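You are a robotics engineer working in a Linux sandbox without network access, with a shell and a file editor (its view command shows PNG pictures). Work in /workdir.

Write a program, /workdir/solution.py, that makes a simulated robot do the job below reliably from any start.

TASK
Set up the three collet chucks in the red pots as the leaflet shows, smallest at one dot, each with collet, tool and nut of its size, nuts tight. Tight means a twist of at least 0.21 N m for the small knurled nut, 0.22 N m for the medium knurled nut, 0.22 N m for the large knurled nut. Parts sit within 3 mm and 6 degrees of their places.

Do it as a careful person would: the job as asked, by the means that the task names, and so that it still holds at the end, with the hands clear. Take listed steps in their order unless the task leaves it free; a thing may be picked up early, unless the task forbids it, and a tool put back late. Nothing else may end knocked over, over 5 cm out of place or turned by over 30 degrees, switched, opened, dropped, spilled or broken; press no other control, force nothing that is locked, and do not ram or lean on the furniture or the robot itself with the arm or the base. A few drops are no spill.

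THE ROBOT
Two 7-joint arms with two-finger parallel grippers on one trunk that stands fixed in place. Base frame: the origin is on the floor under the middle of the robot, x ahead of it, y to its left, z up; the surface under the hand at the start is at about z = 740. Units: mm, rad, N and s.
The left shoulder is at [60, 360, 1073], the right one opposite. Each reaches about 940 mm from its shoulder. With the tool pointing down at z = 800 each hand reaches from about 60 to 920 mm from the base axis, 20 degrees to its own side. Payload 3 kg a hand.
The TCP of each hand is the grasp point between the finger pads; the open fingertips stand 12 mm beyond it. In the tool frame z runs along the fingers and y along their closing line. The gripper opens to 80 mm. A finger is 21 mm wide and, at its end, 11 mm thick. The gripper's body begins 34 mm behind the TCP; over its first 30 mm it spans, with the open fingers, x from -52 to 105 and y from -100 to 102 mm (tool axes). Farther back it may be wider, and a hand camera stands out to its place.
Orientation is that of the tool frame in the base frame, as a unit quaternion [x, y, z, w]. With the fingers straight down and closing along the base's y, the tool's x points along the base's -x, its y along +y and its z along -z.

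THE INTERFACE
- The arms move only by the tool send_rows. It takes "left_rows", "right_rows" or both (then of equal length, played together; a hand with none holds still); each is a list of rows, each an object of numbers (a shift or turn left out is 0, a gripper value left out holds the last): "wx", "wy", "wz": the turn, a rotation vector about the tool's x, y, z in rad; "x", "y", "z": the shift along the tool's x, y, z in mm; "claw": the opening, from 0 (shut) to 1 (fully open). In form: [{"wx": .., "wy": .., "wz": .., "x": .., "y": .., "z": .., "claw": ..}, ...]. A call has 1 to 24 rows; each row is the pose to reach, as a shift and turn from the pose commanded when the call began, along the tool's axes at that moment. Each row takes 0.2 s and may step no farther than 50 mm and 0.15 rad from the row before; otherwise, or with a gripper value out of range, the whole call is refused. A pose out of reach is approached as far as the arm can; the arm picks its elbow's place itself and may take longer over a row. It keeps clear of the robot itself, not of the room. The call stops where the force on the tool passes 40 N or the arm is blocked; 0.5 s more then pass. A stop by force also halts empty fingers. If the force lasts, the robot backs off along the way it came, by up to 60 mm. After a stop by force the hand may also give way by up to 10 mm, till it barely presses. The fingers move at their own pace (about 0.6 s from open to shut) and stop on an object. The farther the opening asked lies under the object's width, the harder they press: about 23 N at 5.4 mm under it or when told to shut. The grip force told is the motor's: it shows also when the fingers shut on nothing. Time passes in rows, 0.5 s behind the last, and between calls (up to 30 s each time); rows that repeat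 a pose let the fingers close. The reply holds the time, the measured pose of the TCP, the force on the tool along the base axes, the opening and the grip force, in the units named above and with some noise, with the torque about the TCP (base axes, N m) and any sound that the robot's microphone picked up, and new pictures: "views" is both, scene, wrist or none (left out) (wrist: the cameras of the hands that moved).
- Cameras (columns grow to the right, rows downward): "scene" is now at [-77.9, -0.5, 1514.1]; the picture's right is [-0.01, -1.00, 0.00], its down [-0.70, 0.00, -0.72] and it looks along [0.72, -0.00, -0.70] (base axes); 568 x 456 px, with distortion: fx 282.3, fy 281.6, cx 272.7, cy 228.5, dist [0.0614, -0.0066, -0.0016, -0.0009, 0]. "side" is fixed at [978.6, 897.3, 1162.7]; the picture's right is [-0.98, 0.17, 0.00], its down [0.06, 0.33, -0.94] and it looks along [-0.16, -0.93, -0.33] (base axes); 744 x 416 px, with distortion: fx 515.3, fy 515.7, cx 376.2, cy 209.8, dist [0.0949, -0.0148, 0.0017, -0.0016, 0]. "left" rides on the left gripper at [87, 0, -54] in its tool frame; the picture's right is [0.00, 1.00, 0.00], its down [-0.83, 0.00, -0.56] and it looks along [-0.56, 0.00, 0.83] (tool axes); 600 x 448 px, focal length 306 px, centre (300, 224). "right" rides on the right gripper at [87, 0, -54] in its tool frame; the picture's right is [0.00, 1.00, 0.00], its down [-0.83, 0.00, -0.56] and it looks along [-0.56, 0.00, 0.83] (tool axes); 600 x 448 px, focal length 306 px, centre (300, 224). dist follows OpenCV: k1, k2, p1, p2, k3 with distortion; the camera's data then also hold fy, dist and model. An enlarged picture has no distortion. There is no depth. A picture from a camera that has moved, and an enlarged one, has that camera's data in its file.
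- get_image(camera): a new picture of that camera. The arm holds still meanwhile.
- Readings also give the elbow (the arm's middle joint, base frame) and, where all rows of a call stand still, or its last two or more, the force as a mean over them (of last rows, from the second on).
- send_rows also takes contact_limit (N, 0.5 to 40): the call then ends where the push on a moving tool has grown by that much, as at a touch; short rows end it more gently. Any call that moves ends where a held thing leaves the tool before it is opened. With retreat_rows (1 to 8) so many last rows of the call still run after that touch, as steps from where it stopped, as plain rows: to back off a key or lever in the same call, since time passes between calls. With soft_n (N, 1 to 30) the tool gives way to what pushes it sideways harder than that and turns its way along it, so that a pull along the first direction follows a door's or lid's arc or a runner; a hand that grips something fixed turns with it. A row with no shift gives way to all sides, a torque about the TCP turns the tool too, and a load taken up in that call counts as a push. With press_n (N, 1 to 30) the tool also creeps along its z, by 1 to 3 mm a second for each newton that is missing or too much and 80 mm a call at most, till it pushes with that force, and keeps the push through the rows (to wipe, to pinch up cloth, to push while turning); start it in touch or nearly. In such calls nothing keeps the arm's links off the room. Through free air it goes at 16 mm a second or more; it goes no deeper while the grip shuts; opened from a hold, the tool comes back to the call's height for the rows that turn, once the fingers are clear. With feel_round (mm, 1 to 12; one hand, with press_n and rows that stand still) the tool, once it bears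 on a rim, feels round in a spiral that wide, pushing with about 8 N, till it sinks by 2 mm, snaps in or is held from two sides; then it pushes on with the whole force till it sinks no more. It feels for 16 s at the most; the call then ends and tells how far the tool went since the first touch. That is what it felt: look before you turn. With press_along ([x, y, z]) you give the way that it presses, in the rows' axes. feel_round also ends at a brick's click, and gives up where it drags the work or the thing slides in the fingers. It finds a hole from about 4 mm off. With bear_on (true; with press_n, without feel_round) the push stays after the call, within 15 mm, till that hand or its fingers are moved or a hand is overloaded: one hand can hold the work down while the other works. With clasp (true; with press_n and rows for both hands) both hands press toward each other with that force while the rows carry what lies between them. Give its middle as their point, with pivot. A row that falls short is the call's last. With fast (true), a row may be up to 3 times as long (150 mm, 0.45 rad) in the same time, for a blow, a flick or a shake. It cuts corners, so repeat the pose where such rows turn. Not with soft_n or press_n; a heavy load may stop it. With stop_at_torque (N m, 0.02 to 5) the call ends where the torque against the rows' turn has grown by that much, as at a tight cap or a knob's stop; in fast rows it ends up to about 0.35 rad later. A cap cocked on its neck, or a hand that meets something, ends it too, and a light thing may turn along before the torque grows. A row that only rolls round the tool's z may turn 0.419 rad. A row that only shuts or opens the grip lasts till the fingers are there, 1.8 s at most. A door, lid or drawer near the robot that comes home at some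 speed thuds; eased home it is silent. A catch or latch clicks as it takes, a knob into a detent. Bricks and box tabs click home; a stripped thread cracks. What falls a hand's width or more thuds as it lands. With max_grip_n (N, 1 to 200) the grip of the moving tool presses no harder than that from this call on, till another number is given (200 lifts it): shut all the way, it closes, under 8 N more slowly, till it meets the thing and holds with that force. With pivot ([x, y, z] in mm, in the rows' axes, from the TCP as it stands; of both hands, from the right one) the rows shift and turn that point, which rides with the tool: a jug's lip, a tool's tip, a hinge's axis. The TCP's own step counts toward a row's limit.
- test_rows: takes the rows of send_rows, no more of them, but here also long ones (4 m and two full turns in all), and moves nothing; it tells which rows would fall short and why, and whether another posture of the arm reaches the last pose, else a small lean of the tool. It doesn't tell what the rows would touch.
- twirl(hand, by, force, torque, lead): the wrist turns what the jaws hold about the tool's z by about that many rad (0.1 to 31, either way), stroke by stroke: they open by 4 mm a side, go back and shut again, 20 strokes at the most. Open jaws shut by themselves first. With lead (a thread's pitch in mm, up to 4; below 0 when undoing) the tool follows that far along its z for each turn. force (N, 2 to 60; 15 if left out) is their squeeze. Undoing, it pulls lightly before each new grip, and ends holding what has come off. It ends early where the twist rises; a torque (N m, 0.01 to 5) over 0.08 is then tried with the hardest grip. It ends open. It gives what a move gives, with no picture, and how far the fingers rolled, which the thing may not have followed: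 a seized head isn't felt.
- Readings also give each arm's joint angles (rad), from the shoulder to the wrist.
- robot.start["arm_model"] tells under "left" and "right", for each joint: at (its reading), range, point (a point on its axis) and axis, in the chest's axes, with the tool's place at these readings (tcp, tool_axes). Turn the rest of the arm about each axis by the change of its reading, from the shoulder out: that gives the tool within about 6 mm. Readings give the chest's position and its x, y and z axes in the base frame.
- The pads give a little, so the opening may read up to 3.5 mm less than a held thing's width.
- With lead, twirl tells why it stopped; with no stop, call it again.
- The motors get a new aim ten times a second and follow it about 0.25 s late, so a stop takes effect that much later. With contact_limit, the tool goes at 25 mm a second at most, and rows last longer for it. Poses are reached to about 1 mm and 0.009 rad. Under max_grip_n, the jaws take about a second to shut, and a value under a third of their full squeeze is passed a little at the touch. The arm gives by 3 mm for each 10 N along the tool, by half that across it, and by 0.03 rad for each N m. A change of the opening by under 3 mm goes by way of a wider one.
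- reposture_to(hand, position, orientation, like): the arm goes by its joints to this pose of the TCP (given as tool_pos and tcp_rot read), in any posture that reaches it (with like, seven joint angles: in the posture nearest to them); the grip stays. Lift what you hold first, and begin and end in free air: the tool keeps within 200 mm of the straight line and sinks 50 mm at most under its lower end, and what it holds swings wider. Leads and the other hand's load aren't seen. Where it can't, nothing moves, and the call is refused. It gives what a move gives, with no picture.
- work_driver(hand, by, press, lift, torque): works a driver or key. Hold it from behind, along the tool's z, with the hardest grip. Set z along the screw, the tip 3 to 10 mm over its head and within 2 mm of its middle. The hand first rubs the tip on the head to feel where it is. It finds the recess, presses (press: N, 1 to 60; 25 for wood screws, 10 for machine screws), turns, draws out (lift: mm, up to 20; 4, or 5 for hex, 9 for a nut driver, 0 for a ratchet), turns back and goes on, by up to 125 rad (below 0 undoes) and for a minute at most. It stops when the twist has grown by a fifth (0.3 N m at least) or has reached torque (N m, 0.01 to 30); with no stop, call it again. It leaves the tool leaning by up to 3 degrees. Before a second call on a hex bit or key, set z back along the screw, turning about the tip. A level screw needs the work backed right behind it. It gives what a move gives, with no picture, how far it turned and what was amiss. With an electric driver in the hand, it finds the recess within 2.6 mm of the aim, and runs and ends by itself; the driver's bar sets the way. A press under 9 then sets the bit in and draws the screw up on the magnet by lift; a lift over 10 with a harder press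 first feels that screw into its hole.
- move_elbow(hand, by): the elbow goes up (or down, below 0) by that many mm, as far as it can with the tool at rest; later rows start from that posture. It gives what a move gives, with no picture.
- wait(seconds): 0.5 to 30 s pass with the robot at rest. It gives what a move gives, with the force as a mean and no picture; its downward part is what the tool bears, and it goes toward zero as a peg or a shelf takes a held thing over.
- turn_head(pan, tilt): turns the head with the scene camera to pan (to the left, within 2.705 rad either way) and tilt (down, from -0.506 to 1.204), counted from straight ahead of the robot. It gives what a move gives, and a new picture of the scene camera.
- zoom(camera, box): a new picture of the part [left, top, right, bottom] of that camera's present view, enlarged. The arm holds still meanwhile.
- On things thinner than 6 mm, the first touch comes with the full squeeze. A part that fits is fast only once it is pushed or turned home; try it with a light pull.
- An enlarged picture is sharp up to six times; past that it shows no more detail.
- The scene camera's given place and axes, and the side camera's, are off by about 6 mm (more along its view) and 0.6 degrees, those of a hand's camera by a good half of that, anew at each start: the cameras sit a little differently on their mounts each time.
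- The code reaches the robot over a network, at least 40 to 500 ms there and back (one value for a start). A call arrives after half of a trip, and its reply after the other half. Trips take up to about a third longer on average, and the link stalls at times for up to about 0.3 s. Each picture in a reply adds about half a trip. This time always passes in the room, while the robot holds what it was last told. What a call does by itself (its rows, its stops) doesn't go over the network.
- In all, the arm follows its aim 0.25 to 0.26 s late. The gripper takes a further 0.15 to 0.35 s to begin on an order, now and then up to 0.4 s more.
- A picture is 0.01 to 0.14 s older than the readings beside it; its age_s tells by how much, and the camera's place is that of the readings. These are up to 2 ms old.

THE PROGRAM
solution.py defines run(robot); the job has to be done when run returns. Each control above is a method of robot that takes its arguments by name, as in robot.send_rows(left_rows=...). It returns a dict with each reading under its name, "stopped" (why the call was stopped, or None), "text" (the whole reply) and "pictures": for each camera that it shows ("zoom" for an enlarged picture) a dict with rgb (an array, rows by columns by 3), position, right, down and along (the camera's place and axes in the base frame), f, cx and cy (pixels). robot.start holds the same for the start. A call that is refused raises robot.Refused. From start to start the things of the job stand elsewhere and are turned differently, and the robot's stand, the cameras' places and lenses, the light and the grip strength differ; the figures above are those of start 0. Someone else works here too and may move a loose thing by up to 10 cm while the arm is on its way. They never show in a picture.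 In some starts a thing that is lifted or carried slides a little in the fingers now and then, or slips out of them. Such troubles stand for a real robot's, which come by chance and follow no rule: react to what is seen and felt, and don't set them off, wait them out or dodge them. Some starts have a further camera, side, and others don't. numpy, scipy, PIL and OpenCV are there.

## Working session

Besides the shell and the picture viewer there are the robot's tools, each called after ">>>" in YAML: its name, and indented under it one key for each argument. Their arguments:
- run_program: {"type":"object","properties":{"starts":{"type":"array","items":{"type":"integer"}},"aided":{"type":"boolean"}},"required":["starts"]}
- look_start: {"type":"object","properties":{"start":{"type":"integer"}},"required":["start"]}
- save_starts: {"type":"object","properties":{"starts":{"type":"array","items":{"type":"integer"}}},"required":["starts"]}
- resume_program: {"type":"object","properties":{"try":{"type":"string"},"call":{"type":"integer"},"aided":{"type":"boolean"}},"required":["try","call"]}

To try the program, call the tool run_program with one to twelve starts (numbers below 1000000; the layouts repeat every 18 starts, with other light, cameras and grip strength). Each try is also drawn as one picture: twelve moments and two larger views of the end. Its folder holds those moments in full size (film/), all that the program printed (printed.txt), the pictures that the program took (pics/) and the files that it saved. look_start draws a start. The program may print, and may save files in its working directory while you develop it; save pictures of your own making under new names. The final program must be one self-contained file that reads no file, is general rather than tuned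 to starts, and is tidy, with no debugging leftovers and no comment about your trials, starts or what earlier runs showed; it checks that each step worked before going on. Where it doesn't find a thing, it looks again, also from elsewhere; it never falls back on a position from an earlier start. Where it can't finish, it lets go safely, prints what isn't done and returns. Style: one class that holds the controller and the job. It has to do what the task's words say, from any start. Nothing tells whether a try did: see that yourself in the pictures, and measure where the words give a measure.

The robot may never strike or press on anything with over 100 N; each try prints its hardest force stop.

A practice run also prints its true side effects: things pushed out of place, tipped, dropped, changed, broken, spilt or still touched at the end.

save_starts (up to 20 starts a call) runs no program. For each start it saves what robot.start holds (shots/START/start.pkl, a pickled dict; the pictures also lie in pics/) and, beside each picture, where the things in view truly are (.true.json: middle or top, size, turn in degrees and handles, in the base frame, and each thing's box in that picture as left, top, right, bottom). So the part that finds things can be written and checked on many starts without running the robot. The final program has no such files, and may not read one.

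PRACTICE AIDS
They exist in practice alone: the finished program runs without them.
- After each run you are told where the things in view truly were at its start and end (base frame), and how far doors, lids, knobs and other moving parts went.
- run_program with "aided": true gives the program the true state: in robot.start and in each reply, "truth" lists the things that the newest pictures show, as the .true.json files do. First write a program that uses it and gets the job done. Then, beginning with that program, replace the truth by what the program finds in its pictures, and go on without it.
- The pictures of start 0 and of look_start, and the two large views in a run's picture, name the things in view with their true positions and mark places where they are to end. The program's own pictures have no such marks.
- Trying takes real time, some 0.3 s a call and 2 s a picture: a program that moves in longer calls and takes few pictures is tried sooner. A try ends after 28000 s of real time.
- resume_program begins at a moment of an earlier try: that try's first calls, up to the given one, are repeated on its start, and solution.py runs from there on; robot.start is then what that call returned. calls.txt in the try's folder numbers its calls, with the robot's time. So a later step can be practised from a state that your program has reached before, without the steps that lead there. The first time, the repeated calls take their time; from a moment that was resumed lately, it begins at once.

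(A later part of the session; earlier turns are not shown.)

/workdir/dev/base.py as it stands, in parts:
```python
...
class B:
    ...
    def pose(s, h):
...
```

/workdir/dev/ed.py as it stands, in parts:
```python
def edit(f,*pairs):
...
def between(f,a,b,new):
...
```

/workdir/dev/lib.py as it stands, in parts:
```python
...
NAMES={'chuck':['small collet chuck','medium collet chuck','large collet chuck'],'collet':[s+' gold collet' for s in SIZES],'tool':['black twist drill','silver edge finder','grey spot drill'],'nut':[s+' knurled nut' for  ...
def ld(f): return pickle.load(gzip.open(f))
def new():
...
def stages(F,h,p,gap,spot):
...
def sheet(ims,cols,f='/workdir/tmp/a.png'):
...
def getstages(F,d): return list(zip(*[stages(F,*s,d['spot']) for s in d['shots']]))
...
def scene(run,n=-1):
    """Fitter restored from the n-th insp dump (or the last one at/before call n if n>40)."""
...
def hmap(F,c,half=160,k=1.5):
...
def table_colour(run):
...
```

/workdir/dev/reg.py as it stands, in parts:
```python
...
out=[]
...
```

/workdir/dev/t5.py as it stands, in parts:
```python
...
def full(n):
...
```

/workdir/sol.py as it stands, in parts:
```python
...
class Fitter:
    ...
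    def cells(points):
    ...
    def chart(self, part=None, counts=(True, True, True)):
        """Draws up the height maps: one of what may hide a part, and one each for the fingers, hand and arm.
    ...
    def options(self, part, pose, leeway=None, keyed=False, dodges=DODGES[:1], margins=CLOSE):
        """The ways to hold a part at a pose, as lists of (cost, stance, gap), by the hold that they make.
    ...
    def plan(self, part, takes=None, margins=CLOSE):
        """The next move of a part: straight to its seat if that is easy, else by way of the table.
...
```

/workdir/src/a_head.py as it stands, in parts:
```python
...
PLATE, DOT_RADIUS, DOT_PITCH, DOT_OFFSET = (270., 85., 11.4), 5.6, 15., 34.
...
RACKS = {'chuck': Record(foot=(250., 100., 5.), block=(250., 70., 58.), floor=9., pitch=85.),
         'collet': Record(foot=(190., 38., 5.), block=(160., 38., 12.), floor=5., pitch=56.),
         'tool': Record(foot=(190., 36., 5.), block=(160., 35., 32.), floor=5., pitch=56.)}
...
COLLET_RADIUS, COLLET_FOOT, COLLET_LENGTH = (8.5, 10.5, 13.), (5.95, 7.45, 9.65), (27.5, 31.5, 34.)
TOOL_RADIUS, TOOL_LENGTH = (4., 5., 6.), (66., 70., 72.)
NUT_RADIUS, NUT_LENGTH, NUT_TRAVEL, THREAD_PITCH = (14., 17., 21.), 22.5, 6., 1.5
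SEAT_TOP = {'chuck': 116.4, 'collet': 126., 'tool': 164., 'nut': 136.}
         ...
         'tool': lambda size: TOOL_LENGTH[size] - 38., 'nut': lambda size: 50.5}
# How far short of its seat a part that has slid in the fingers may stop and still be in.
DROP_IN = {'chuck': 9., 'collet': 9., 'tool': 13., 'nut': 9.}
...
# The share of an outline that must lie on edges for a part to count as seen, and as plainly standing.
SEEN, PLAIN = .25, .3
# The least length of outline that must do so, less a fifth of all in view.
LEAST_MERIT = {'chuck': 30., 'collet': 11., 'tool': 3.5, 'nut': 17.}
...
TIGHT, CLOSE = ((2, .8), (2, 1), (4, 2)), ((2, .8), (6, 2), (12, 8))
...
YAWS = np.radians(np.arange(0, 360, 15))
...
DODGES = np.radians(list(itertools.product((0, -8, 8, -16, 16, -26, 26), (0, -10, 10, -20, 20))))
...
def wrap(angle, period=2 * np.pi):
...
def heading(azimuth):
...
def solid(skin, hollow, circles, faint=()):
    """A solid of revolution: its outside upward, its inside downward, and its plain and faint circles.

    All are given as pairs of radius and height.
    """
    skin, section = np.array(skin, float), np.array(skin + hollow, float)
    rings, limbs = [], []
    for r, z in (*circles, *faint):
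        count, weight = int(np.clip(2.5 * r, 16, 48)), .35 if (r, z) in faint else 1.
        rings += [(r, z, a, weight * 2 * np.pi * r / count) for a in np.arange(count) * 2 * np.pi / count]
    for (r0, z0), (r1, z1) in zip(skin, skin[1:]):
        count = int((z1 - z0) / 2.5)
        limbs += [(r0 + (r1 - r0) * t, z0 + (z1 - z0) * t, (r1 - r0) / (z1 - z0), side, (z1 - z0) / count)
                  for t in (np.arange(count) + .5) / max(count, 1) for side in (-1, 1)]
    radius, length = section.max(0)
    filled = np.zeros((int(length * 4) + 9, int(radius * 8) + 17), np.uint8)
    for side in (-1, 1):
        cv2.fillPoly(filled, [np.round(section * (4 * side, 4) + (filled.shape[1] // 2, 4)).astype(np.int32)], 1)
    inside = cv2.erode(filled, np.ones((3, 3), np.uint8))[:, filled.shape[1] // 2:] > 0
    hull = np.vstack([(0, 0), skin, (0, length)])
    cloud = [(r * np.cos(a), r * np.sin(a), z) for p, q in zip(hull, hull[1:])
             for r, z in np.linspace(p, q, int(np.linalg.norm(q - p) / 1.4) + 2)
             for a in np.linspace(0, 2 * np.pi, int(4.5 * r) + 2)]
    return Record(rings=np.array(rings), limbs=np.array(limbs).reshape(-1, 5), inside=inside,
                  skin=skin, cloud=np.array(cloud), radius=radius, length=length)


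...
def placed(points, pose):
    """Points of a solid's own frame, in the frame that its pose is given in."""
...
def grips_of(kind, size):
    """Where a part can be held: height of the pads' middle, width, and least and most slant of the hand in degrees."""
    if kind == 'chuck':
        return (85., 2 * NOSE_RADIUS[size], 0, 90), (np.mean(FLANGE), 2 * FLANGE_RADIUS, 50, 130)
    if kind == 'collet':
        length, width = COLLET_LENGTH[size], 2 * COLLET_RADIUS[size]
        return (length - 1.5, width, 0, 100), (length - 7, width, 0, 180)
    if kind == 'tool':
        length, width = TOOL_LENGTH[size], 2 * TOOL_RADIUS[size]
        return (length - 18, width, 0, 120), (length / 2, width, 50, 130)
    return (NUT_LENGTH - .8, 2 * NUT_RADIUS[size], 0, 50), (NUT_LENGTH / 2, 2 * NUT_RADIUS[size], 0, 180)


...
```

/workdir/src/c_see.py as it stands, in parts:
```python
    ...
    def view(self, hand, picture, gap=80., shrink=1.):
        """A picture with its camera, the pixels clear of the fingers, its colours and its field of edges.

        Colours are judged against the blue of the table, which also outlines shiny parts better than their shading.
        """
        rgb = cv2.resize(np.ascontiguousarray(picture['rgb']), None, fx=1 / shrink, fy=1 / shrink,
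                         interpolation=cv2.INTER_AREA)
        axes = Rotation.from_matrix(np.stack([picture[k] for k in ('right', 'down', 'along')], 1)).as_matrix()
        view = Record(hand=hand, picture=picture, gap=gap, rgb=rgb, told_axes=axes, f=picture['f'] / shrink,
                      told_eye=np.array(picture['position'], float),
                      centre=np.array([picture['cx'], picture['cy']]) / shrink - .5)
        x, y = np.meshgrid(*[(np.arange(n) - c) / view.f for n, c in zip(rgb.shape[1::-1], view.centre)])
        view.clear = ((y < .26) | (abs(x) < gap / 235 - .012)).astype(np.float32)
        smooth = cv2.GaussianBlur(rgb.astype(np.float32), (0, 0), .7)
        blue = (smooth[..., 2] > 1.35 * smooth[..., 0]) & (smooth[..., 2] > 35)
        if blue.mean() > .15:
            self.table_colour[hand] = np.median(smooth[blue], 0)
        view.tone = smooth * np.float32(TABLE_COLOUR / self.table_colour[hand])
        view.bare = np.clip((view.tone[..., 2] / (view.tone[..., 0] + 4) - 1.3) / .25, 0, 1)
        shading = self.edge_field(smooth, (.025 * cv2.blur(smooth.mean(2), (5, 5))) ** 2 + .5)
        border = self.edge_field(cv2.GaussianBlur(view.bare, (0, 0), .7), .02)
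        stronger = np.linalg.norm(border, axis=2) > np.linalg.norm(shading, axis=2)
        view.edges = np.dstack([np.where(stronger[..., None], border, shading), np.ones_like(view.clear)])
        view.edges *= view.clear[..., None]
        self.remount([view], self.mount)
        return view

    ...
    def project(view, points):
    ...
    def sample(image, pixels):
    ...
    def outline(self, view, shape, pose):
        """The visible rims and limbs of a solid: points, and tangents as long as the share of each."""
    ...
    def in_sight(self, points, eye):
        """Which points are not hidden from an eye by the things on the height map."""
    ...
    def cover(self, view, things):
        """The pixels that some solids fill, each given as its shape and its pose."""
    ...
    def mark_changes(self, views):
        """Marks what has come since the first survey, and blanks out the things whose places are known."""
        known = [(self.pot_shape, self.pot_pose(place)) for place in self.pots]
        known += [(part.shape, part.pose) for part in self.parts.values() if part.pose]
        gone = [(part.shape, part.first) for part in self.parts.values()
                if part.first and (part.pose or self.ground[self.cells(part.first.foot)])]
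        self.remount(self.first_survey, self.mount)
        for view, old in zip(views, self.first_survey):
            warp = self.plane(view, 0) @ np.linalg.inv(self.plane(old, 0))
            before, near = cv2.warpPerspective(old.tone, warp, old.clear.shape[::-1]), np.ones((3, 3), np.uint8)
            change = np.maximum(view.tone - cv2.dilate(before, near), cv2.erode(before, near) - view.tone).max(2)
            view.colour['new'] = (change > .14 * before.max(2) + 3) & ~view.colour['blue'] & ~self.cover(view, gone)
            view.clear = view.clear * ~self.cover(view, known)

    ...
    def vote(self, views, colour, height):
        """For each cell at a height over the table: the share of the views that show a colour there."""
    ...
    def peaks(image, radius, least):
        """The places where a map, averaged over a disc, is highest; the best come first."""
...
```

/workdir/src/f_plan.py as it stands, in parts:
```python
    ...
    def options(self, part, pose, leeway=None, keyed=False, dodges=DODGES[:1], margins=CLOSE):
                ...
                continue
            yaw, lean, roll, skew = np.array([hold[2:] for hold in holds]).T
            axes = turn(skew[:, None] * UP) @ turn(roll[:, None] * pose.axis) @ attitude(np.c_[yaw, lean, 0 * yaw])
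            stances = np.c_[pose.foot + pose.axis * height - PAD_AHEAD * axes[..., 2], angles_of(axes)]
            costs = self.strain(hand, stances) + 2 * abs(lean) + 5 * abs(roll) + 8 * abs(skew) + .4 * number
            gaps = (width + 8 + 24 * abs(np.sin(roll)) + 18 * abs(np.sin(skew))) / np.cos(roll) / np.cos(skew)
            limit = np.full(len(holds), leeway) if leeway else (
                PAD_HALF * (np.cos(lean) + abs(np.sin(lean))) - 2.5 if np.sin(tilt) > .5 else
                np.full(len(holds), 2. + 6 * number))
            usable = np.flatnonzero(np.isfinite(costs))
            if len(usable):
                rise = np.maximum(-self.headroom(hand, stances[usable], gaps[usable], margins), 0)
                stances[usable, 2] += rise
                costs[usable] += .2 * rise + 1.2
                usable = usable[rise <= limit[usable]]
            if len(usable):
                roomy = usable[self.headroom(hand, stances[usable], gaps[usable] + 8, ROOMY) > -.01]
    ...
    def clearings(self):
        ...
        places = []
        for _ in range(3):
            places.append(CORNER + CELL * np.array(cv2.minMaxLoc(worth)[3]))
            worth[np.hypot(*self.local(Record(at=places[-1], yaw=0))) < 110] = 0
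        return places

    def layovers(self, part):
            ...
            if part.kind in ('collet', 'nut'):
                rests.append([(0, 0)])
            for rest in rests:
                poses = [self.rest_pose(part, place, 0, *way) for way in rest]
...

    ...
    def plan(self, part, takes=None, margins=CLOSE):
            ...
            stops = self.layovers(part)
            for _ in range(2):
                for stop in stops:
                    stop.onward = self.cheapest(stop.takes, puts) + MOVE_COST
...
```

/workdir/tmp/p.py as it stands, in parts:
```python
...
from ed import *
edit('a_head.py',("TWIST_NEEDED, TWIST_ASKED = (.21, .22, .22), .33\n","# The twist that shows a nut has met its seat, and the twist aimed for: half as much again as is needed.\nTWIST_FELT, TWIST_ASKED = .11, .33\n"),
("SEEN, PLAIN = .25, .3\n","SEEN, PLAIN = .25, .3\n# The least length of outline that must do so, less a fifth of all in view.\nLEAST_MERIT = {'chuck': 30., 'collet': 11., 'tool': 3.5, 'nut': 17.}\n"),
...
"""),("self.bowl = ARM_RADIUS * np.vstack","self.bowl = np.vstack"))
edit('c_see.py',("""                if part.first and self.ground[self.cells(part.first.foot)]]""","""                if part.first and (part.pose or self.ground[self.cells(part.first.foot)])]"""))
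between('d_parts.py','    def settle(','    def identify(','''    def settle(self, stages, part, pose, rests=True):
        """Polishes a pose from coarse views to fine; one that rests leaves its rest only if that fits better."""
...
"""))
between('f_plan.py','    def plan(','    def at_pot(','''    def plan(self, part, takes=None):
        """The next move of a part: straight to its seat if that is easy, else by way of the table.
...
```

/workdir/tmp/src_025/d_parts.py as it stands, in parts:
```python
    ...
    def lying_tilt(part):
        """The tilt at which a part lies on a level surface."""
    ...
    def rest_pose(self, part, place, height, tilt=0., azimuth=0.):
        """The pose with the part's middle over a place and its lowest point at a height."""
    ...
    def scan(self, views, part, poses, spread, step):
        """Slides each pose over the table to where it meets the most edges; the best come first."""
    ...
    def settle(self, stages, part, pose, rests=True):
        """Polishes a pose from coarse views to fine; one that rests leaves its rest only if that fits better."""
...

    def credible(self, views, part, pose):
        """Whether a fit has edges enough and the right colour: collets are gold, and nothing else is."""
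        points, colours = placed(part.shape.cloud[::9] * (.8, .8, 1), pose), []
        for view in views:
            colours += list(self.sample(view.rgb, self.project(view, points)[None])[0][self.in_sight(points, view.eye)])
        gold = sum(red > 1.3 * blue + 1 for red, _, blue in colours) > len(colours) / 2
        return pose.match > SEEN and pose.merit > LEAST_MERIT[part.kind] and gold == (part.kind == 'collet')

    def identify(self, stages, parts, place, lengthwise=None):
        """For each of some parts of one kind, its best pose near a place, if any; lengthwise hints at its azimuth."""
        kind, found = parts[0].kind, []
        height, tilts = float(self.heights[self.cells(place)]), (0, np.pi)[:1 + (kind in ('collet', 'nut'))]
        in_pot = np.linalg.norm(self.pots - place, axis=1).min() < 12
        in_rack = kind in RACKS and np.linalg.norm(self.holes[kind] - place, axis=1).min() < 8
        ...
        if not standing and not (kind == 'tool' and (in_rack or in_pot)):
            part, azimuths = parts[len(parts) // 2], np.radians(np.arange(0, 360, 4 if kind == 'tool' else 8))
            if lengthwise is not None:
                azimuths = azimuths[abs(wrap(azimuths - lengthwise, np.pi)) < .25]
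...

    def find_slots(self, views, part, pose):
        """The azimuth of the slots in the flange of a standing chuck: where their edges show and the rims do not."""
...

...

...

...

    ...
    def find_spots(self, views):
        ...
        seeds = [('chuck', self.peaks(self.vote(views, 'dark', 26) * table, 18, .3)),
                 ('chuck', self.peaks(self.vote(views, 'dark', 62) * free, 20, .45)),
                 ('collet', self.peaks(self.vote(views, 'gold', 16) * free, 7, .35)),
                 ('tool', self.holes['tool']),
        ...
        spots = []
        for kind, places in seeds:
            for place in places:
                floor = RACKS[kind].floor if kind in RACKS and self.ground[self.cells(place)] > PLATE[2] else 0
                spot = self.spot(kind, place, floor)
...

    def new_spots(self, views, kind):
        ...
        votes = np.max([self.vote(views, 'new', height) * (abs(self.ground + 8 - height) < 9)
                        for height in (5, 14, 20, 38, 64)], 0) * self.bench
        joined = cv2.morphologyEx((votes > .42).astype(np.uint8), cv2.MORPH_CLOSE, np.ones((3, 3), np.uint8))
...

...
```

```bash
cd /workdir/dev && export OMP_NUM_THREADS=1 OPENBLAS_NUM_THREADS=1 && python - <<'E'
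from ed import *
edit('c_see.py',("np.clip((view.tone[..., 2] / (view.tone[..., 0] + 4) - 1.3) / .25, 0, 1)","np.clip((view.tone[..., 2] / (view.tone[..., 0] + 12) - 1.15) / .2, 0, 1)"),
("""            view.colour['new'] = (change > .14 * before.max(2) + 3) & ~view.colour['blue'] & ~self.cover(view, gone)
""","""            shadow = np.where(before[..., 2] > 1.3 * before[..., 0], .14, .3) * before.max(2) + 3
            view.colour['new'] = (change > shadow) & ~view.colour['blue'] & ~self.cover(view, gone)
"""))
between('d_parts.py',"    def credible(","    def identify(",'''    def credible(self, views, part, pose):
        """Whether a fit has edges enough and the colour of its part, not that of the table or a white fixture."""
        points, colours = placed(part.shape.cloud[::3] * (.8, .8, 1), pose), np.zeros((1, 4))
        for view in views:
            seen = self.sample(np.dstack([view.tone, view.bare]), self.project(view, points)[None])[0]
            colours = np.vstack([colours, seen[self.in_sight(points, view.eye)]])
        red, green, blue, _ = np.median(colours, 0)
        darkest, brightest = TOOL_SHADE[part.size] if part.kind == 'tool' else (0, 255)
        white = green > 100 and red * 1.02 > blue > red * .8 and pose.axis[2] < .8
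        return (pose.match > SEEN and pose.merit > LEAST_MERIT[part.kind] and colours[:, 3].mean() < .3 and
                darkest < green < brightest and not white and (red > 1.3 * blue) == (part.kind == 'collet'))

''')
edit('a_head.py',("TOOL_RADIUS, TOOL_LENGTH = (4., 5., 6.), (66., 70., 72.)","TOOL_RADIUS, TOOL_LENGTH, TOOL_SHADE = (4., 5., 6.), (66., 70., 72.), ((5, 62), (62, 135), (34, 86))"),
("        count = int((z1 - z0) / 2.5)\n","        count = int(np.hypot(r1 - r0, z1 - z0) / 2.5) * (z1 - z0 > 2)\n"),
("side, (z1 - z0) / count)","side, (z1 - z0) / count)"))
edit('d_parts.py',("            part, azimuths = parts[len(parts) // 2], np.radians(np.arange(0, 360, 4 if kind == 'tool' else 8))\n",
"            part = self.parts[kind, round(np.mean([other.size for other in parts]))]\n            azimuths = np.radians(np.arange(0, 360, 4 if kind == 'tool' else 8))\n"),
("for height in (5, 14, 20, 38, 64)], 0) * self.bench","for height in (5, 14, 20, 38, 64)], 0) * (self.bench & ~self.leaflet)"))
E
cd .. && ./build.sh && cd dev && (timeout 570 python reg.py a1 '026_start1[04]' '025_start1*' & timeout 570 python reg.py a2 '026_start[27]' '026_start1[56]' '025_start[048]' '019_start[69]'; wait); python rep.py a1 a2
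```

```text
== a1 239 cpu 64
 MISS 026_start10/d0561 [(('collet', 0), [604.0, -76.0, 754.0], 0)]
 MISS 026_start10/d1689 [(('tool', 0), [654.0, 24.0, 783.0], 0)]
 BAD  026_start10/d1768 ('tool', 0) [ 1.9 -0.9  1.4] t0/0 m0.38/13 near
 MISS 026_start14/d0950 [(('tool', 0), [580.0, -17.0, 783.0], 0)]
 MISS 026_start14/d1102 [(('tool', 0), [580.0, -17.0, 783.0], 0)]
 MISS 026_start14/d1238 [(('tool', 0), [580.0, -17.0, 783.0], 0)]
 MISS 026_start14/d1373 [(('tool', 0), [580.0, -17.0, 783.0], 0)]
 BAD  026_start14/d1396 ('tool', 1) [134.1 -14.3  62.1] t90/90 m0.30/18 far
 MISS 026_start14/d1545 [(('tool', 0), [580.0, -17.0, 783.0], 0)]
 BAD  026_start14/d1568 ('tool', 1) [134.1  -1.5  59.9] t90/90 m0.27/13 far
 MISS 026_start14/d1649 [(('tool', 0), [580.0, -17.0, 783.0], 0)]
 MISS 026_start14/d1742 [(('tool', 0), [580.0, -17.0, 783.0], 0)]
 MISS 026_start14/d2048 [(('tool', 0), [580.0, -17.0, 783.0], 0)]
 BAD  026_start14/d2070 ('tool', 1) [140.2  68.7  55.3] t90/90 m0.29/13 far
   ('chuck', False) 30 match [0.4  0.41 0.45] merit [114. 128. 151.] err [0.54 0.78 0.87]
   ('chuck', True) 5 match [0.38 0.39 0.42] merit [ 96. 104. 122.] err [0.45 0.83 0.9 ]
   ('collet', False) 34 match [0.4  0.44 0.51] merit [28. 31. 53.] err [0.61 0.93 1.07]
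   ('collet', True) 5 match [0.53 0.54 0.56] merit [42. 42. 44.] err [0.72 0.84 0.85]
   ('nut', False) 27 match [0.39 0.41 0.44] merit [43. 47. 66.] err [0.62 0.85 1.15]
   ('tool', False) 39 match [0.38 0.41 0.47] merit [ 8. 11. 17.] err [0.5  1.68 2.37]
   ('tool', True) 13 match [0.36 0.48 0.56] merit [25. 47. 63.] err [0.5  0.89 1.39]
== a2 272 cpu 83
 BAD  026_start7/d0561 ('collet', 2) [-1.3 -2.1  5.4] t67/62 m0.27/13 near
 BAD  026_start7/d1039 ('tool', 2) [-1.5 -0.3  2.2] t101/103 m0.53/50 near
 MISS 026_start7/d1246 [(('tool', 0), [636.0, 37.0, 783.0], 0)]
 BAD  026_start7/d1317 ('tool', 0) [ 16.7  19.4 -18.2] t73/0 m0.26/6 near
 MISS 026_start7/d1329 [(('tool', 0), [636.0, 37.0, 783.0], 0)]
 MISS 026_start15/d0466 [(('collet', 1), [634.0, -88.0, 756.0], 0)]
 BAD  025_start8/d0484 ('tool', 0) [-0.3  0.1  4. ] t0/0 m0.31/5 near
 BAD  019_start6/d0117 ('chuck', 0) [215.1  26.1 -28.8] t74/0 m0.40/107 near
 MISS 019_start9/d0116 [(('chuck', 0), [580.0, 476.0, 791.0], 0)]
   ('chuck', False) 54 match [0.32 0.41 0.44] merit [ 77. 114. 150.] err [0.52 0.82 0.99]
   ('chuck', True) 6 match [0.37 0.37 0.42] merit [ 96.  96. 124.] err [0.75 1.27 1.3 ]
   ('collet', False) 66 match [0.41 0.45 0.52] merit [28. 37. 51.] err [0.46 0.85 0.92]
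   ('collet', True) 16 match [0.32 0.46 0.54] merit [15. 32. 42.] err [0.69 1.   1.14]
   ('nut', False) 31 match [0.35 0.4  0.44] merit [42. 45. 61.] err [0.53 0.69 0.94]
   ('tool', False) 37 match [0.34 0.37 0.49] merit [ 7.  9. 16.] err [0.42 1.42 1.47]
   ('tool', True) 6 match [0.45 0.47 0.56] merit [39. 45. 56.] err [0.38 0.7  0.92]
```

```bash
cd /workdir/dev && export OMP_NUM_THREADS=1 OPENBLAS_NUM_THREADS=1 && cat > w3.py <<'E'
from lib import *
# usage: w3.py RUN:N ... : redo inspections and draw them
ims=[]
for spec in sys.argv[1:]:
  run,n=spec.split(':'); c=ld(glob.glob(f'/workdir/runs/{run}/d*_calib.pkl.gz')[0]); d=ld(f'/workdir/runs/{run}/d{int(n):04d}_insp.pkl.gz'); F=new(); F.mount=d['mount']; F.table_colour=table_colour(run)
  for k in ('ground','bench','leaflet'): setattr(F,k,c[k])
  for k in ('pots','holes','row'): setattr(F,k,d[k])
  for k,p in d['poses'].items(): F.parts[k].pose=p
  parts=[F.parts[k] for k in d['keys']]; F.chart(parts[0] if len(parts)==1 else None); st=getstages(F,d)
  fits=F.identify(st,parts,d['spot'][:2],d.get('lengthwise')); print(spec,d['spot'],d.get('lengthwise'),'h',F.heights[F.cells(d['spot'])])
  for p,q,o in zip(parts,fits,d['fits']):
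      t=d['truth'][NAMES[p.kind][p.size]]
      print('  ',p.name,t['centre'],t['tilt'],q and (q.foot+q.axis*p.shape.length/2,q.axis,round(float(q.match),2),round(float(q.merit),1)),'was',o and round(float(o.match),2))
  p,q=max(zip(parts,fits),key=lambda x:x[1].merit if x[1] else -99)
  for v in st[-1]:
      im=v.rgb[...,::-1].copy(); k=320/im.shape[1]; im=cv2.resize((255*(im/255.)**.7).astype(np.uint8),(320,240),interpolation=cv2.INTER_AREA)
      if q:
          for u in F.project(v,F.outline(v,p.shape,q)[0])*k: cv2.circle(im,(int(u[0]*8),int(u[1]*8)),5,(0,255,0),-1,cv2.LINE_AA,3)
      ims.append(im)
sheet(ims,2 if len(ims)<3 else 4)
E
timeout 200 python w3.py 026_start10:561 026_start15:466 025_start8:484 026_start7:561 026_start7:1317 026_start14:950 026_start7:1246 019_start9:116
```

```text
026_start10:561 [605.42 -89.82 758.75] None h 5.0
   small collet [604.0, -76.0, 754.0] 0 None was None
   medium collet [549.0, -146.0, 756.0] 0 None was None
   large collet [620.0, 10.0, 849.0] 0 None was None
026_start15:466 [627.29 -73.17 753.75] None h 0.0
   small collet [633.0, -37.0, 748.0] 82 None was None
   medium collet [634.0, -88.0, 756.0] 0 None was None
   large collet [544.0, -20.0, 757.0] 0 None was None
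025_start8:484 [570.58 239.57 871.  ] None h 126.167145
   small tool [571.0, 239.0, 871.0] 0 (array([570.72, 239.08, 875.  ]), array([0., 0., 1.]), 0.31, 5.2) was 0.31
026_start7:561 [ 599.76 -224.26  762.  ] None h 12.0
   large collet [596.0, -227.0, 762.0] 62 (array([ 594.67, -229.13,  767.37]), array([-0.71, -0.59,  0.39]), 0.27, 13.1) was 0.39
026_start7:1317 [636.09  36.77 784.4 ] None h 11.4
   small tool [636.0, 37.0, 783.0] 0 (array([652.65,  56.38, 764.85]), array([-0.09, -0.95,  0.29]), 0.26, 6.4) was 0.28
026_start14:950 [577.48 -17.37 784.4 ] 2.868229036496535 h 11.4
   small tool [580.0, -17.0, 783.0] 0 None was None
   medium tool [660.0, -274.0, 780.0] 0 None was None
   large tool [660.0, -330.0, 781.0] 0 None was None
026_start7:1246 [635.59  37.03 784.4 ] None h 11.4
   small tool [636.0, 37.0, 783.0] 0 None was 0.3
019_start9:116 [586.  490.  798.4] None h 0.0
   small chuck [580.0, 476.0, 791.0] 0 None was 0.11
   medium chuck [706.0, 444.0, 791.0] 0 None was 0.11
   large chuck [469.0, 449.0, 791.0] 0 None was 0.13
```

View /workdir/tmp/a.png

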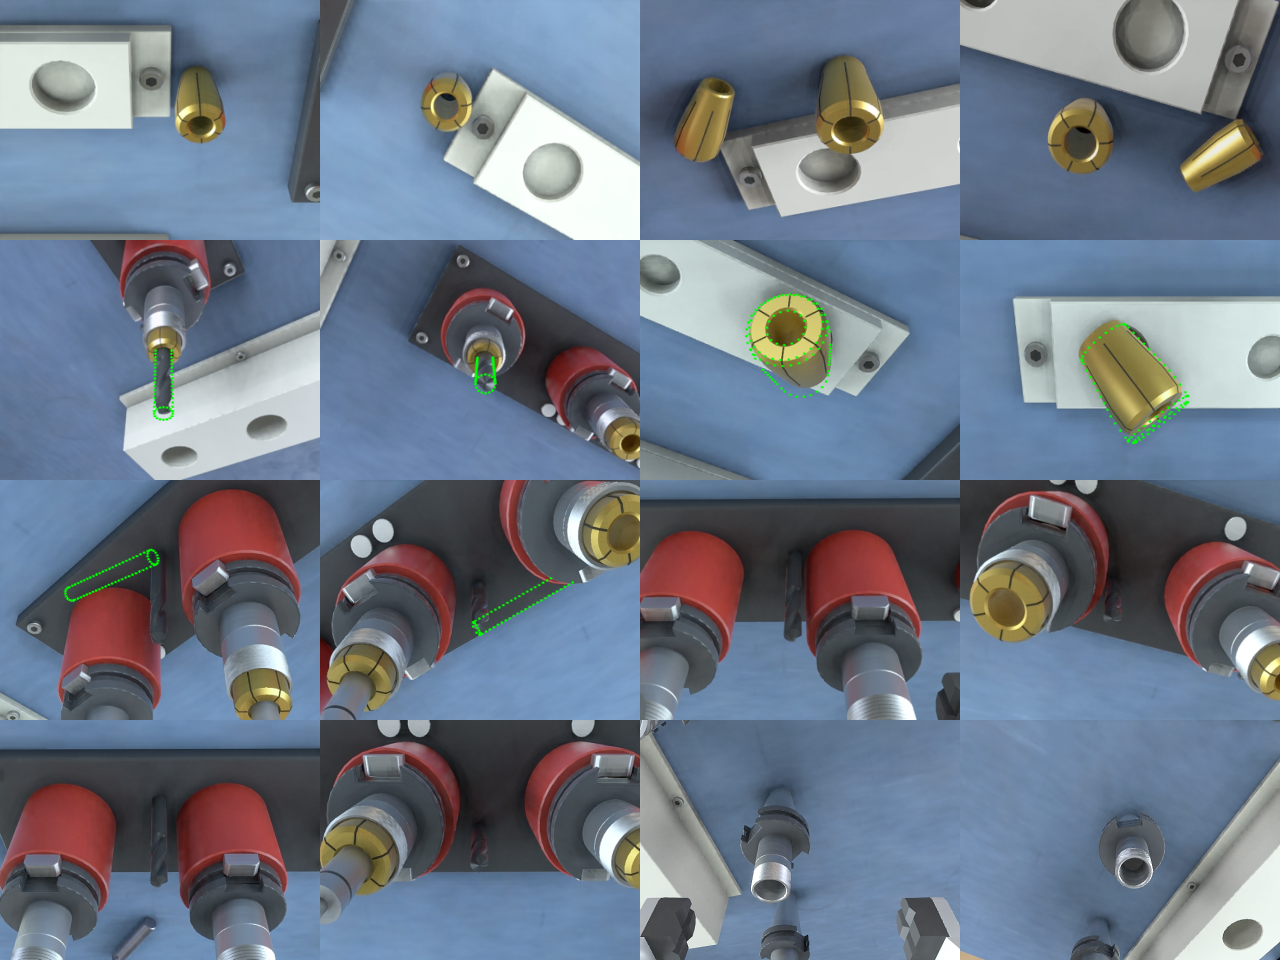

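```bash
cd /workdir/dev && export OMP_NUM_THREADS=1 OPENBLAS_NUM_THREADS=1 && python - <<'E'
from ed import *
between('d_parts.py',"    def identify(","    def find_slots(",'''    def floors(self, kind, place):
        """The heights on which a part near a place may rest, the likeliest first."""
        around = place + np.linspace(0, 14, 8)[:, None, None] * heading(YAWS)[:, :2]
        levels, counts = np.unique(self.ground[self.cells(around)], return_counts=True)
        in_rack = kind in RACKS and np.linalg.norm(self.holes[kind] - place, axis=1).min() < 10
        return [RACKS[kind].floor] * int(in_rack) + list(map(float, levels[np.argsort(-counts)[:2]]))

    def upright_fits(self, stages, part, place):
        """Poses near a place in which a part stands on either end, or sits in a pot."""
        tilts = (0, np.pi)[:1 + (part.kind in ('collet', 'nut'))]
        in_pot = np.linalg.norm(self.pots - place, axis=1).min() < 12
        heights = SEAT_TOP[part.kind] - part.shape.length + np.array(RISES[part.kind])
        poses = [self.rest_pose(part, place, height, tilt)
                 for height in (heights if in_pot else self.floors(part.kind, place)) for tilt in tilts]
        if not in_pot:
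            poses = self.scan(stages[0], part, poses, 18, 1.5)[:2] + self.scan(stages[1], part, poses[:len(tilts)], 6, 1)
        return [self.settle(stages[1:], part, pose, not in_pot) for pose in self.scan(stages[1], part, poses, 2, .8)[:2]]

    def lying_fits(self, stages, parts, place, lengthwise):
        """For each of some parts of one kind, poses near a place in which it lies or leans."""
        kind = parts[0].kind
        model, found = self.parts[kind, round(np.mean([part.size for part in parts]))], [[] for _ in parts]
        azimuths = np.radians(np.arange(0, 360, 4 if kind == 'tool' else 8))
        if lengthwise is not None:
            azimuths = azimuths[abs(wrap(azimuths - lengthwise, np.pi)) < .25]
        for height in self.floors(kind, place)[:2]:
            poses = [self.rest_pose(model, place, height, self.lying_tilt(model) - raised, azimuth)
                     for raised in (0, .25, .5, .75)[:4 if kind == 'chuck' else 2] for azimuth in azimuths]
            rough = [(self.middle(model, pose), np.arccos(pose.axis[2]) - self.lying_tilt(model),
                      np.arctan2(pose.axis[1], pose.axis[0])) for pose in self.scan(stages[0], model, poses, 18, 1.8)[:4]]
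            for middle, tilt, azimuth in rough + [(rough[0][0], -rough[0][1], rough[0][2] + np.pi)]:
                for part, fits in zip(parts, found):
                    pose = self.rest_pose(part, middle, height, tilt + self.lying_tilt(part), azimuth)
                    fits.append(self.settle(stages, part, self.scan(stages[0], part, [pose], 5, 1)[0]))
        return found

    def identify(self, stages, parts, place, lengthwise=None):
        """For each of some parts of one kind, its best pose near a place, if any; lengthwise hints at its azimuth."""
        found = [[pose for pose in self.upright_fits(stages, part, place) if self.credible(stages[0], part, pose)]
                 for part in parts]
        in_hole = np.linalg.norm(np.vstack([self.pots, self.holes['tool']]) - place, axis=1).min() < 10
        standing = lengthwise is None and any(pose.match > PLAIN for poses in found for pose in poses)
        if not standing and not (parts[0].kind == 'tool' and in_hole):
            for part, poses, more in zip(parts, found, self.lying_fits(stages, parts, place, lengthwise)):
                poses += [pose for pose in more if self.credible(stages[0], part, pose)]
        return [max(poses, key=lambda pose: pose.merit, default=None) for poses in found]

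''')
edit('a_head.py',("SEEN, PLAIN = .25, .3","SEEN, PLAIN = .28, .35"),
("# How far short of its seat","# The heights above its seat at which a part in a pot is looked for.\nRISES = {'chuck': (0, 4, 7, 12), 'collet': (0, 4, 8, 14), 'tool': (0, 8, 16), 'nut': (-6, -3, 0, 4, 8)}\n# How far short of its seat"))
E
cd .. && ./build.sh && cd dev && (timeout 570 python reg.py b1 '026_start1[04]' '025_start1*' & timeout 570 python reg.py b2 '026_start[27]' '026_start1[56]' '025_start[048]' '019_start[69]'; wait); python rep.py b1 b2
```

```text
Traceback (most recent call last):
  File "/workdir/dev/reg.py", line 8, in <module>
    t0=time.process_time(); fits=F.identify(st,parts,d['spot'][:2],d.get('lengthwise')); row=[]
                                 ~~~~~~~~~~^^^^^^^^^^^^^^^^^^^^^^^^^^^^^^^^^^^^^^^^^^^^
  File "/workdir/sol.py", line 682, in identify
    found = [[pose for pose in self.upright_fits(stages, part, place) if self.credible(stages[0], part, pose)]
                               ~~~~~~~~~~~~~~~~~^^^^^^^^^^^^^^^^^^^^^
  File "/workdir/sol.py", line 657, in upright_fits
    for height in (heights if in_pot else self.floors(part.kind, place)) for tilt in tilts]
                                          ~~~~~~~~~~~^^^^^^^^^^^^^^^^^^
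  File "/workdir/sol.py", line 649, in floors
    return [RACKS[kind].floor] * int(in_rack) + list(map(float, levels[np.argsort(-counts)[:2]]))
            ~~~~~^^^^^^
KeyError: 'nut'
Traceback (most recent call last):
  File "/workdir/dev/reg.py", line 8, in <module>
    t0=time.process_time(); fits=F.identify(st,parts,d['spot'][:2],d.get('lengthwise')); row=[]
                                 ~~~~~~~~~~^^^^^^^^^^^^^^^^^^^^^^^^^^^^^^^^^^^^^^^^^^^^
  File "/workdir/sol.py", line 682, in identify
    found = [[pose for pose in self.upright_fits(stages, part, place) if self.credible(stages[0], part, pose)]
                               ~~~~~~~~~~~~~~~~~^^^^^^^^^^^^^^^^^^^^^
  File "/workdir/sol.py", line 657, in upright_fits
    for height in (heights if in_pot else self.floors(part.kind, place)) for tilt in tilts]
                                          ~~~~~~~~~~~^^^^^^^^^^^^^^^^^^
  File "/workdir/sol.py", line 649, in floors
    return [RACKS[kind].floor] * int(in_rack) + list(map(float, levels[np.argsort(-counts)[:2]]))
            ~~~~~^^^^^^
KeyError: 'nut'
Traceback (most recent call last):
  File "/workdir/dev/rep.py", line 3, in <module>
    out=pickle.load(open(f'/workdir/tmp/reg_{tag}.pkl','rb')); good={}; print('==',tag,len(out),'cpu',round(sum(o[2] for o in out)))
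                    ~~~~^^^^^^^^^^^^^^^^^^^^^^^^^^^^^^^^^^^^
FileNotFoundError: [Errno 2] No such file or directory: '/workdir/tmp/reg_b1.pkl'
```

```bash
cd /workdir/dev && export OMP_NUM_THREADS=1 OPENBLAS_NUM_THREADS=1 && cat > w2.py <<'E'
from lib import *
ims=[]
for spec in sys.argv[1:]:
    run,n,kind,size=spec.split(':'); F,d=scene(run,int(n)); p=F.parts[kind,int(size)]
    p.pose=d['fits'][0] if d['keys']==[(kind,int(size))] and d['fits'][0] else p.pose
    if not hasattr(p.pose,'slots'): p.pose.slots=None
    F.chart(); ims.append(hmap(F,F.middle(p),140,1.1)); F.chart(p,(False,True,True))
    for M in (CLOSE,TIGHT):
        t=F.options(p,p.pose,dodges=DODGES,margins=M); print(spec,sum(map(len,t.values())),[(k[0][0],*k[1:3],len(v)) for k,v in t.items()][:14])
        t0=time.time()
        try: m=F.plan(p,margins=M); print('  plan',m.hand,m.key,m.take,m.put,round(m.cost,1),round(time.time()-t0,1)); break
        except Trouble as e: print('  ',e)
sheet(ims,4)
E
timeout 400 python w2.py 026_start15:764:collet:0 026_start2:789:collet:0 026_start7:1418:tool:0 026_start10:1804:tool:0
```

```text
026_start15:764:collet:0 0 []
   no way was found to grip the small collet
026_start15:764:collet:0 0 []
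   no way was found to grip the small collet
026_start2:789:collet:0 0 []
   no way was found to grip the small collet
026_start2:789:collet:0 0 []
   no way was found to grip the small collet
026_start7:1418:tool:0 0 []
   no way was found to grip the small tool
026_start7:1418:tool:0 0 []
   no way was found to grip the small tool
026_start10:1804:tool:0 0 []
   no way was found to grip the small tool
026_start10:1804:tool:0 0 []
   no way was found to grip the small tool
```

View /workdir/tmp/a.png

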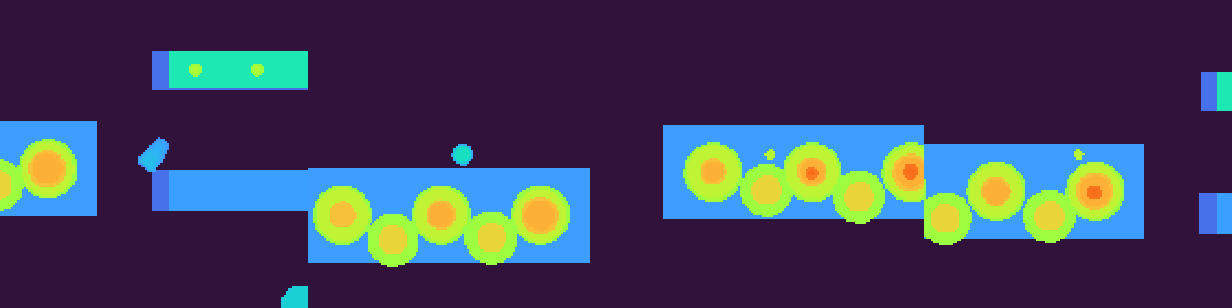

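```bash
cd /workdir/dev && export OMP_NUM_THREADS=1 OPENBLAS_NUM_THREADS=1 && python - <<'E'
from ed import *
edit('d_parts.py',("""        in_rack = kind in RACKS and np.linalg.norm(self.holes[kind] - place, axis=1).min() < 10
        return [RACKS[kind].floor] * int(in_rack) + list(map(float, levels[np.argsort(-counts)[:2]]))
""","""        in_rack = kind in RACKS and np.linalg.norm(self.holes[kind] - place, axis=1).min() < 10
        return ([RACKS[kind].floor] if in_rack else []) + list(map(float, levels[np.argsort(-counts)[:2]]))
"""),
("""        for kind, places in seeds:
            for place in places:
""","""        for kind, places in seeds:
            for place in [] if all(self.parts[kind, size].pose for size in range(3)) else places:
"""),
("""                 ('chuck', self.peaks(self.vote(views, 'dark', 62) * free, 20, .45)),
""","""                 ('chuck', self.peaks(self.vote(views, 'dark', 62) * free * (self.ground != PLATE[2]), 20, .45)),
"""))
edit('a_head.py',("""        return (length - 18, width, 0, 120), (length / 2, width, 50, 130)
""","""        return (length - 18, width, 0, 120), (length / 2, width, 50, 130), (length - (2, 9, 5)[size], width, 0, 90)
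"""))
edit('f_plan.py',("""                rests.append([(0, 0)])
""","""                rests += [[(0, 0)], [(np.pi, 0)]]
"""),("            for _ in range(2):\n                for stop in stops:","            for _ in range(3):\n                for stop in stops:"),
("np.full(len(holds), 2. + 6 * number))","np.full(len(holds), 8. if number == 1 else 2.))"))
E
sed -i 's/^    F.chart(); ims.append(hmap/    F.spots=[s for s in F.spots if not all(F.parts[s.kind,k].pose for k in range(3))]; F.chart(); ims.append(hmap/' w2.py
cd .. && ./build.sh && cd dev && (timeout 570 python reg.py b1 '026_start1[04]' '025_start1*' & timeout 570 python reg.py b2 '026_start[27]' '026_start1[56]' '025_start[048]' '019_start[69]'; wait); python rep.py b1 b2
```

```text
== b1 239 cpu 99
 BAD  026_start10/d0918 ('tool', 0) [-26.8 207.4 -39.1] t90/0 m0.48/21 far
 MISS 026_start10/d0929 [(('tool', 0), [654.0, 24.0, 783.0], 0)]
 BAD  026_start10/d1768 ('tool', 0) [ 1.9 -0.9  1.4] t0/0 m0.38/13 near
 MISS 026_start14/d0950 [(('tool', 0), [580.0, -17.0, 783.0], 0)]
 BAD  026_start14/d0973 ('tool', 1) [140.8 217.7  19.7] t90/0 m0.32/22 far
 BAD  026_start14/d0984 ('tool', 1) [134.4 142.1  24.3] t90/0 m0.31/20 far
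 MISS 026_start14/d1102 [(('tool', 0), [580.0, -17.0, 783.0], 0)]
 BAD  026_start14/d1238 ('tool', 0) [-4.7 -2.1  1.4] t0/0 m0.31/7 near
 MISS 026_start14/d1373 [(('tool', 0), [580.0, -17.0, 783.0], 0)]
 BAD  026_start14/d1396 ('tool', 1) [134.1 -14.3  62.1] t90/90 m0.30/18 far
 BAD  026_start14/d1545 ('tool', 0) [ 7.4 -4.1  1.4] t0/0 m0.32/9 near
 BAD  026_start14/d1557 ('tool', 1) [140.5  68.9  54.3] t90/90 m0.36/26 far
 BAD  026_start14/d1568 ('tool', 1) [134.2  -1.3  59.3] t90/90 m0.32/22 far
 MISS 026_start14/d1649 [(('tool', 0), [580.0, -17.0, 783.0], 0)]
 MISS 026_start14/d1742 [(('tool', 0), [580.0, -17.0, 783.0], 0)]
 MISS 026_start14/d2048 [(('tool', 0), [580.0, -17.0, 783.0], 0)]
 BAD  026_start14/d2070 ('tool', 1) [140.3  68.9  54.5] t90/90 m0.32/22 far
   ('chuck', False) 30 match [0.4  0.41 0.45] merit [114. 128. 151.] err [0.54 0.78 0.87]
   ('chuck', True) 5 match [0.38 0.39 0.42] merit [ 96. 104. 122.] err [0.45 0.83 0.9 ]
   ('collet', False) 35 match [0.4  0.44 0.51] merit [28. 31. 52.] err [0.62 0.92 1.07]
   ('collet', True) 5 match [0.53 0.54 0.56] merit [42. 42. 44.] err [0.72 0.84 0.85]
   ('nut', False) 27 match [0.39 0.41 0.44] merit [43. 47. 66.] err [0.62 0.85 1.15]
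   ('tool', False) 39 match [0.38 0.41 0.48] merit [ 8. 11. 17.] err [0.5  1.59 2.37]
   ('tool', True) 13 match [0.36 0.48 0.56] merit [25. 47. 63.] err [0.5  0.89 1.39]
== b2 272 cpu 108
 MISS 026_start7/d1329 [(('tool', 0), [636.0, 37.0, 783.0], 0)]
 BAD  026_start16/d0580 ('collet', 0) [ 52.3 172.3  61.1] t82/82 m0.46/12 far
 BAD  019_start6/d0117 ('chuck', 0) [215.1  26.1 -28.8] t74/0 m0.40/107 near
   ('chuck', False) 55 match [0.33 0.41 0.44] merit [ 79. 114. 150.] err [0.52 0.81 0.99]
   ('chuck', True) 6 match [0.37 0.37 0.42] merit [ 96.  96. 127.] err [0.75 1.27 1.3 ]
   ('collet', False) 67 match [0.41 0.45 0.52] merit [28. 37. 52.] err [0.45 0.85 0.92]
   ('collet', True) 17 match [0.33 0.46 0.54] merit [16. 32. 46.] err [0.8  1.   1.13]
   ('nut', False) 31 match [0.35 0.4  0.44] merit [42. 45. 61.] err [0.53 0.69 0.94]
   ('tool', False) 40 match [0.31 0.35 0.48] merit [ 5.  8. 16.] err [0.43 1.42 1.47]
   ('tool', True) 7 match [0.45 0.48 0.55] merit [39. 46. 54.] err [0.4  1.16 1.51]
```

```bash
cd /workdir/dev && export OMP_NUM_THREADS=1 OPENBLAS_NUM_THREADS=1 && timeout 400 python w2.py 026_start15:764:collet:0 026_start2:789:collet:0 026_start7:1418:tool:0 026_start10:1804:tool:0
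```

```text
026_start15:764:collet:0 0 []
   no way was found to grip the small collet
026_start15:764:collet:0 0 []
   no way was found to grip the small collet
026_start2:789:collet:0 0 []
   no way was found to grip the small collet
026_start2:789:collet:0 0 []
   no way was found to grip the small collet
026_start7:1418:tool:0 0 []
   no way was found to grip the small tool
026_start7:1418:tool:0 0 []
   no way was found to grip the small tool
026_start10:1804:tool:0 0 []
   no way was found to grip the small tool
026_start10:1804:tool:0 0 []
   no way was found to grip the small tool
```

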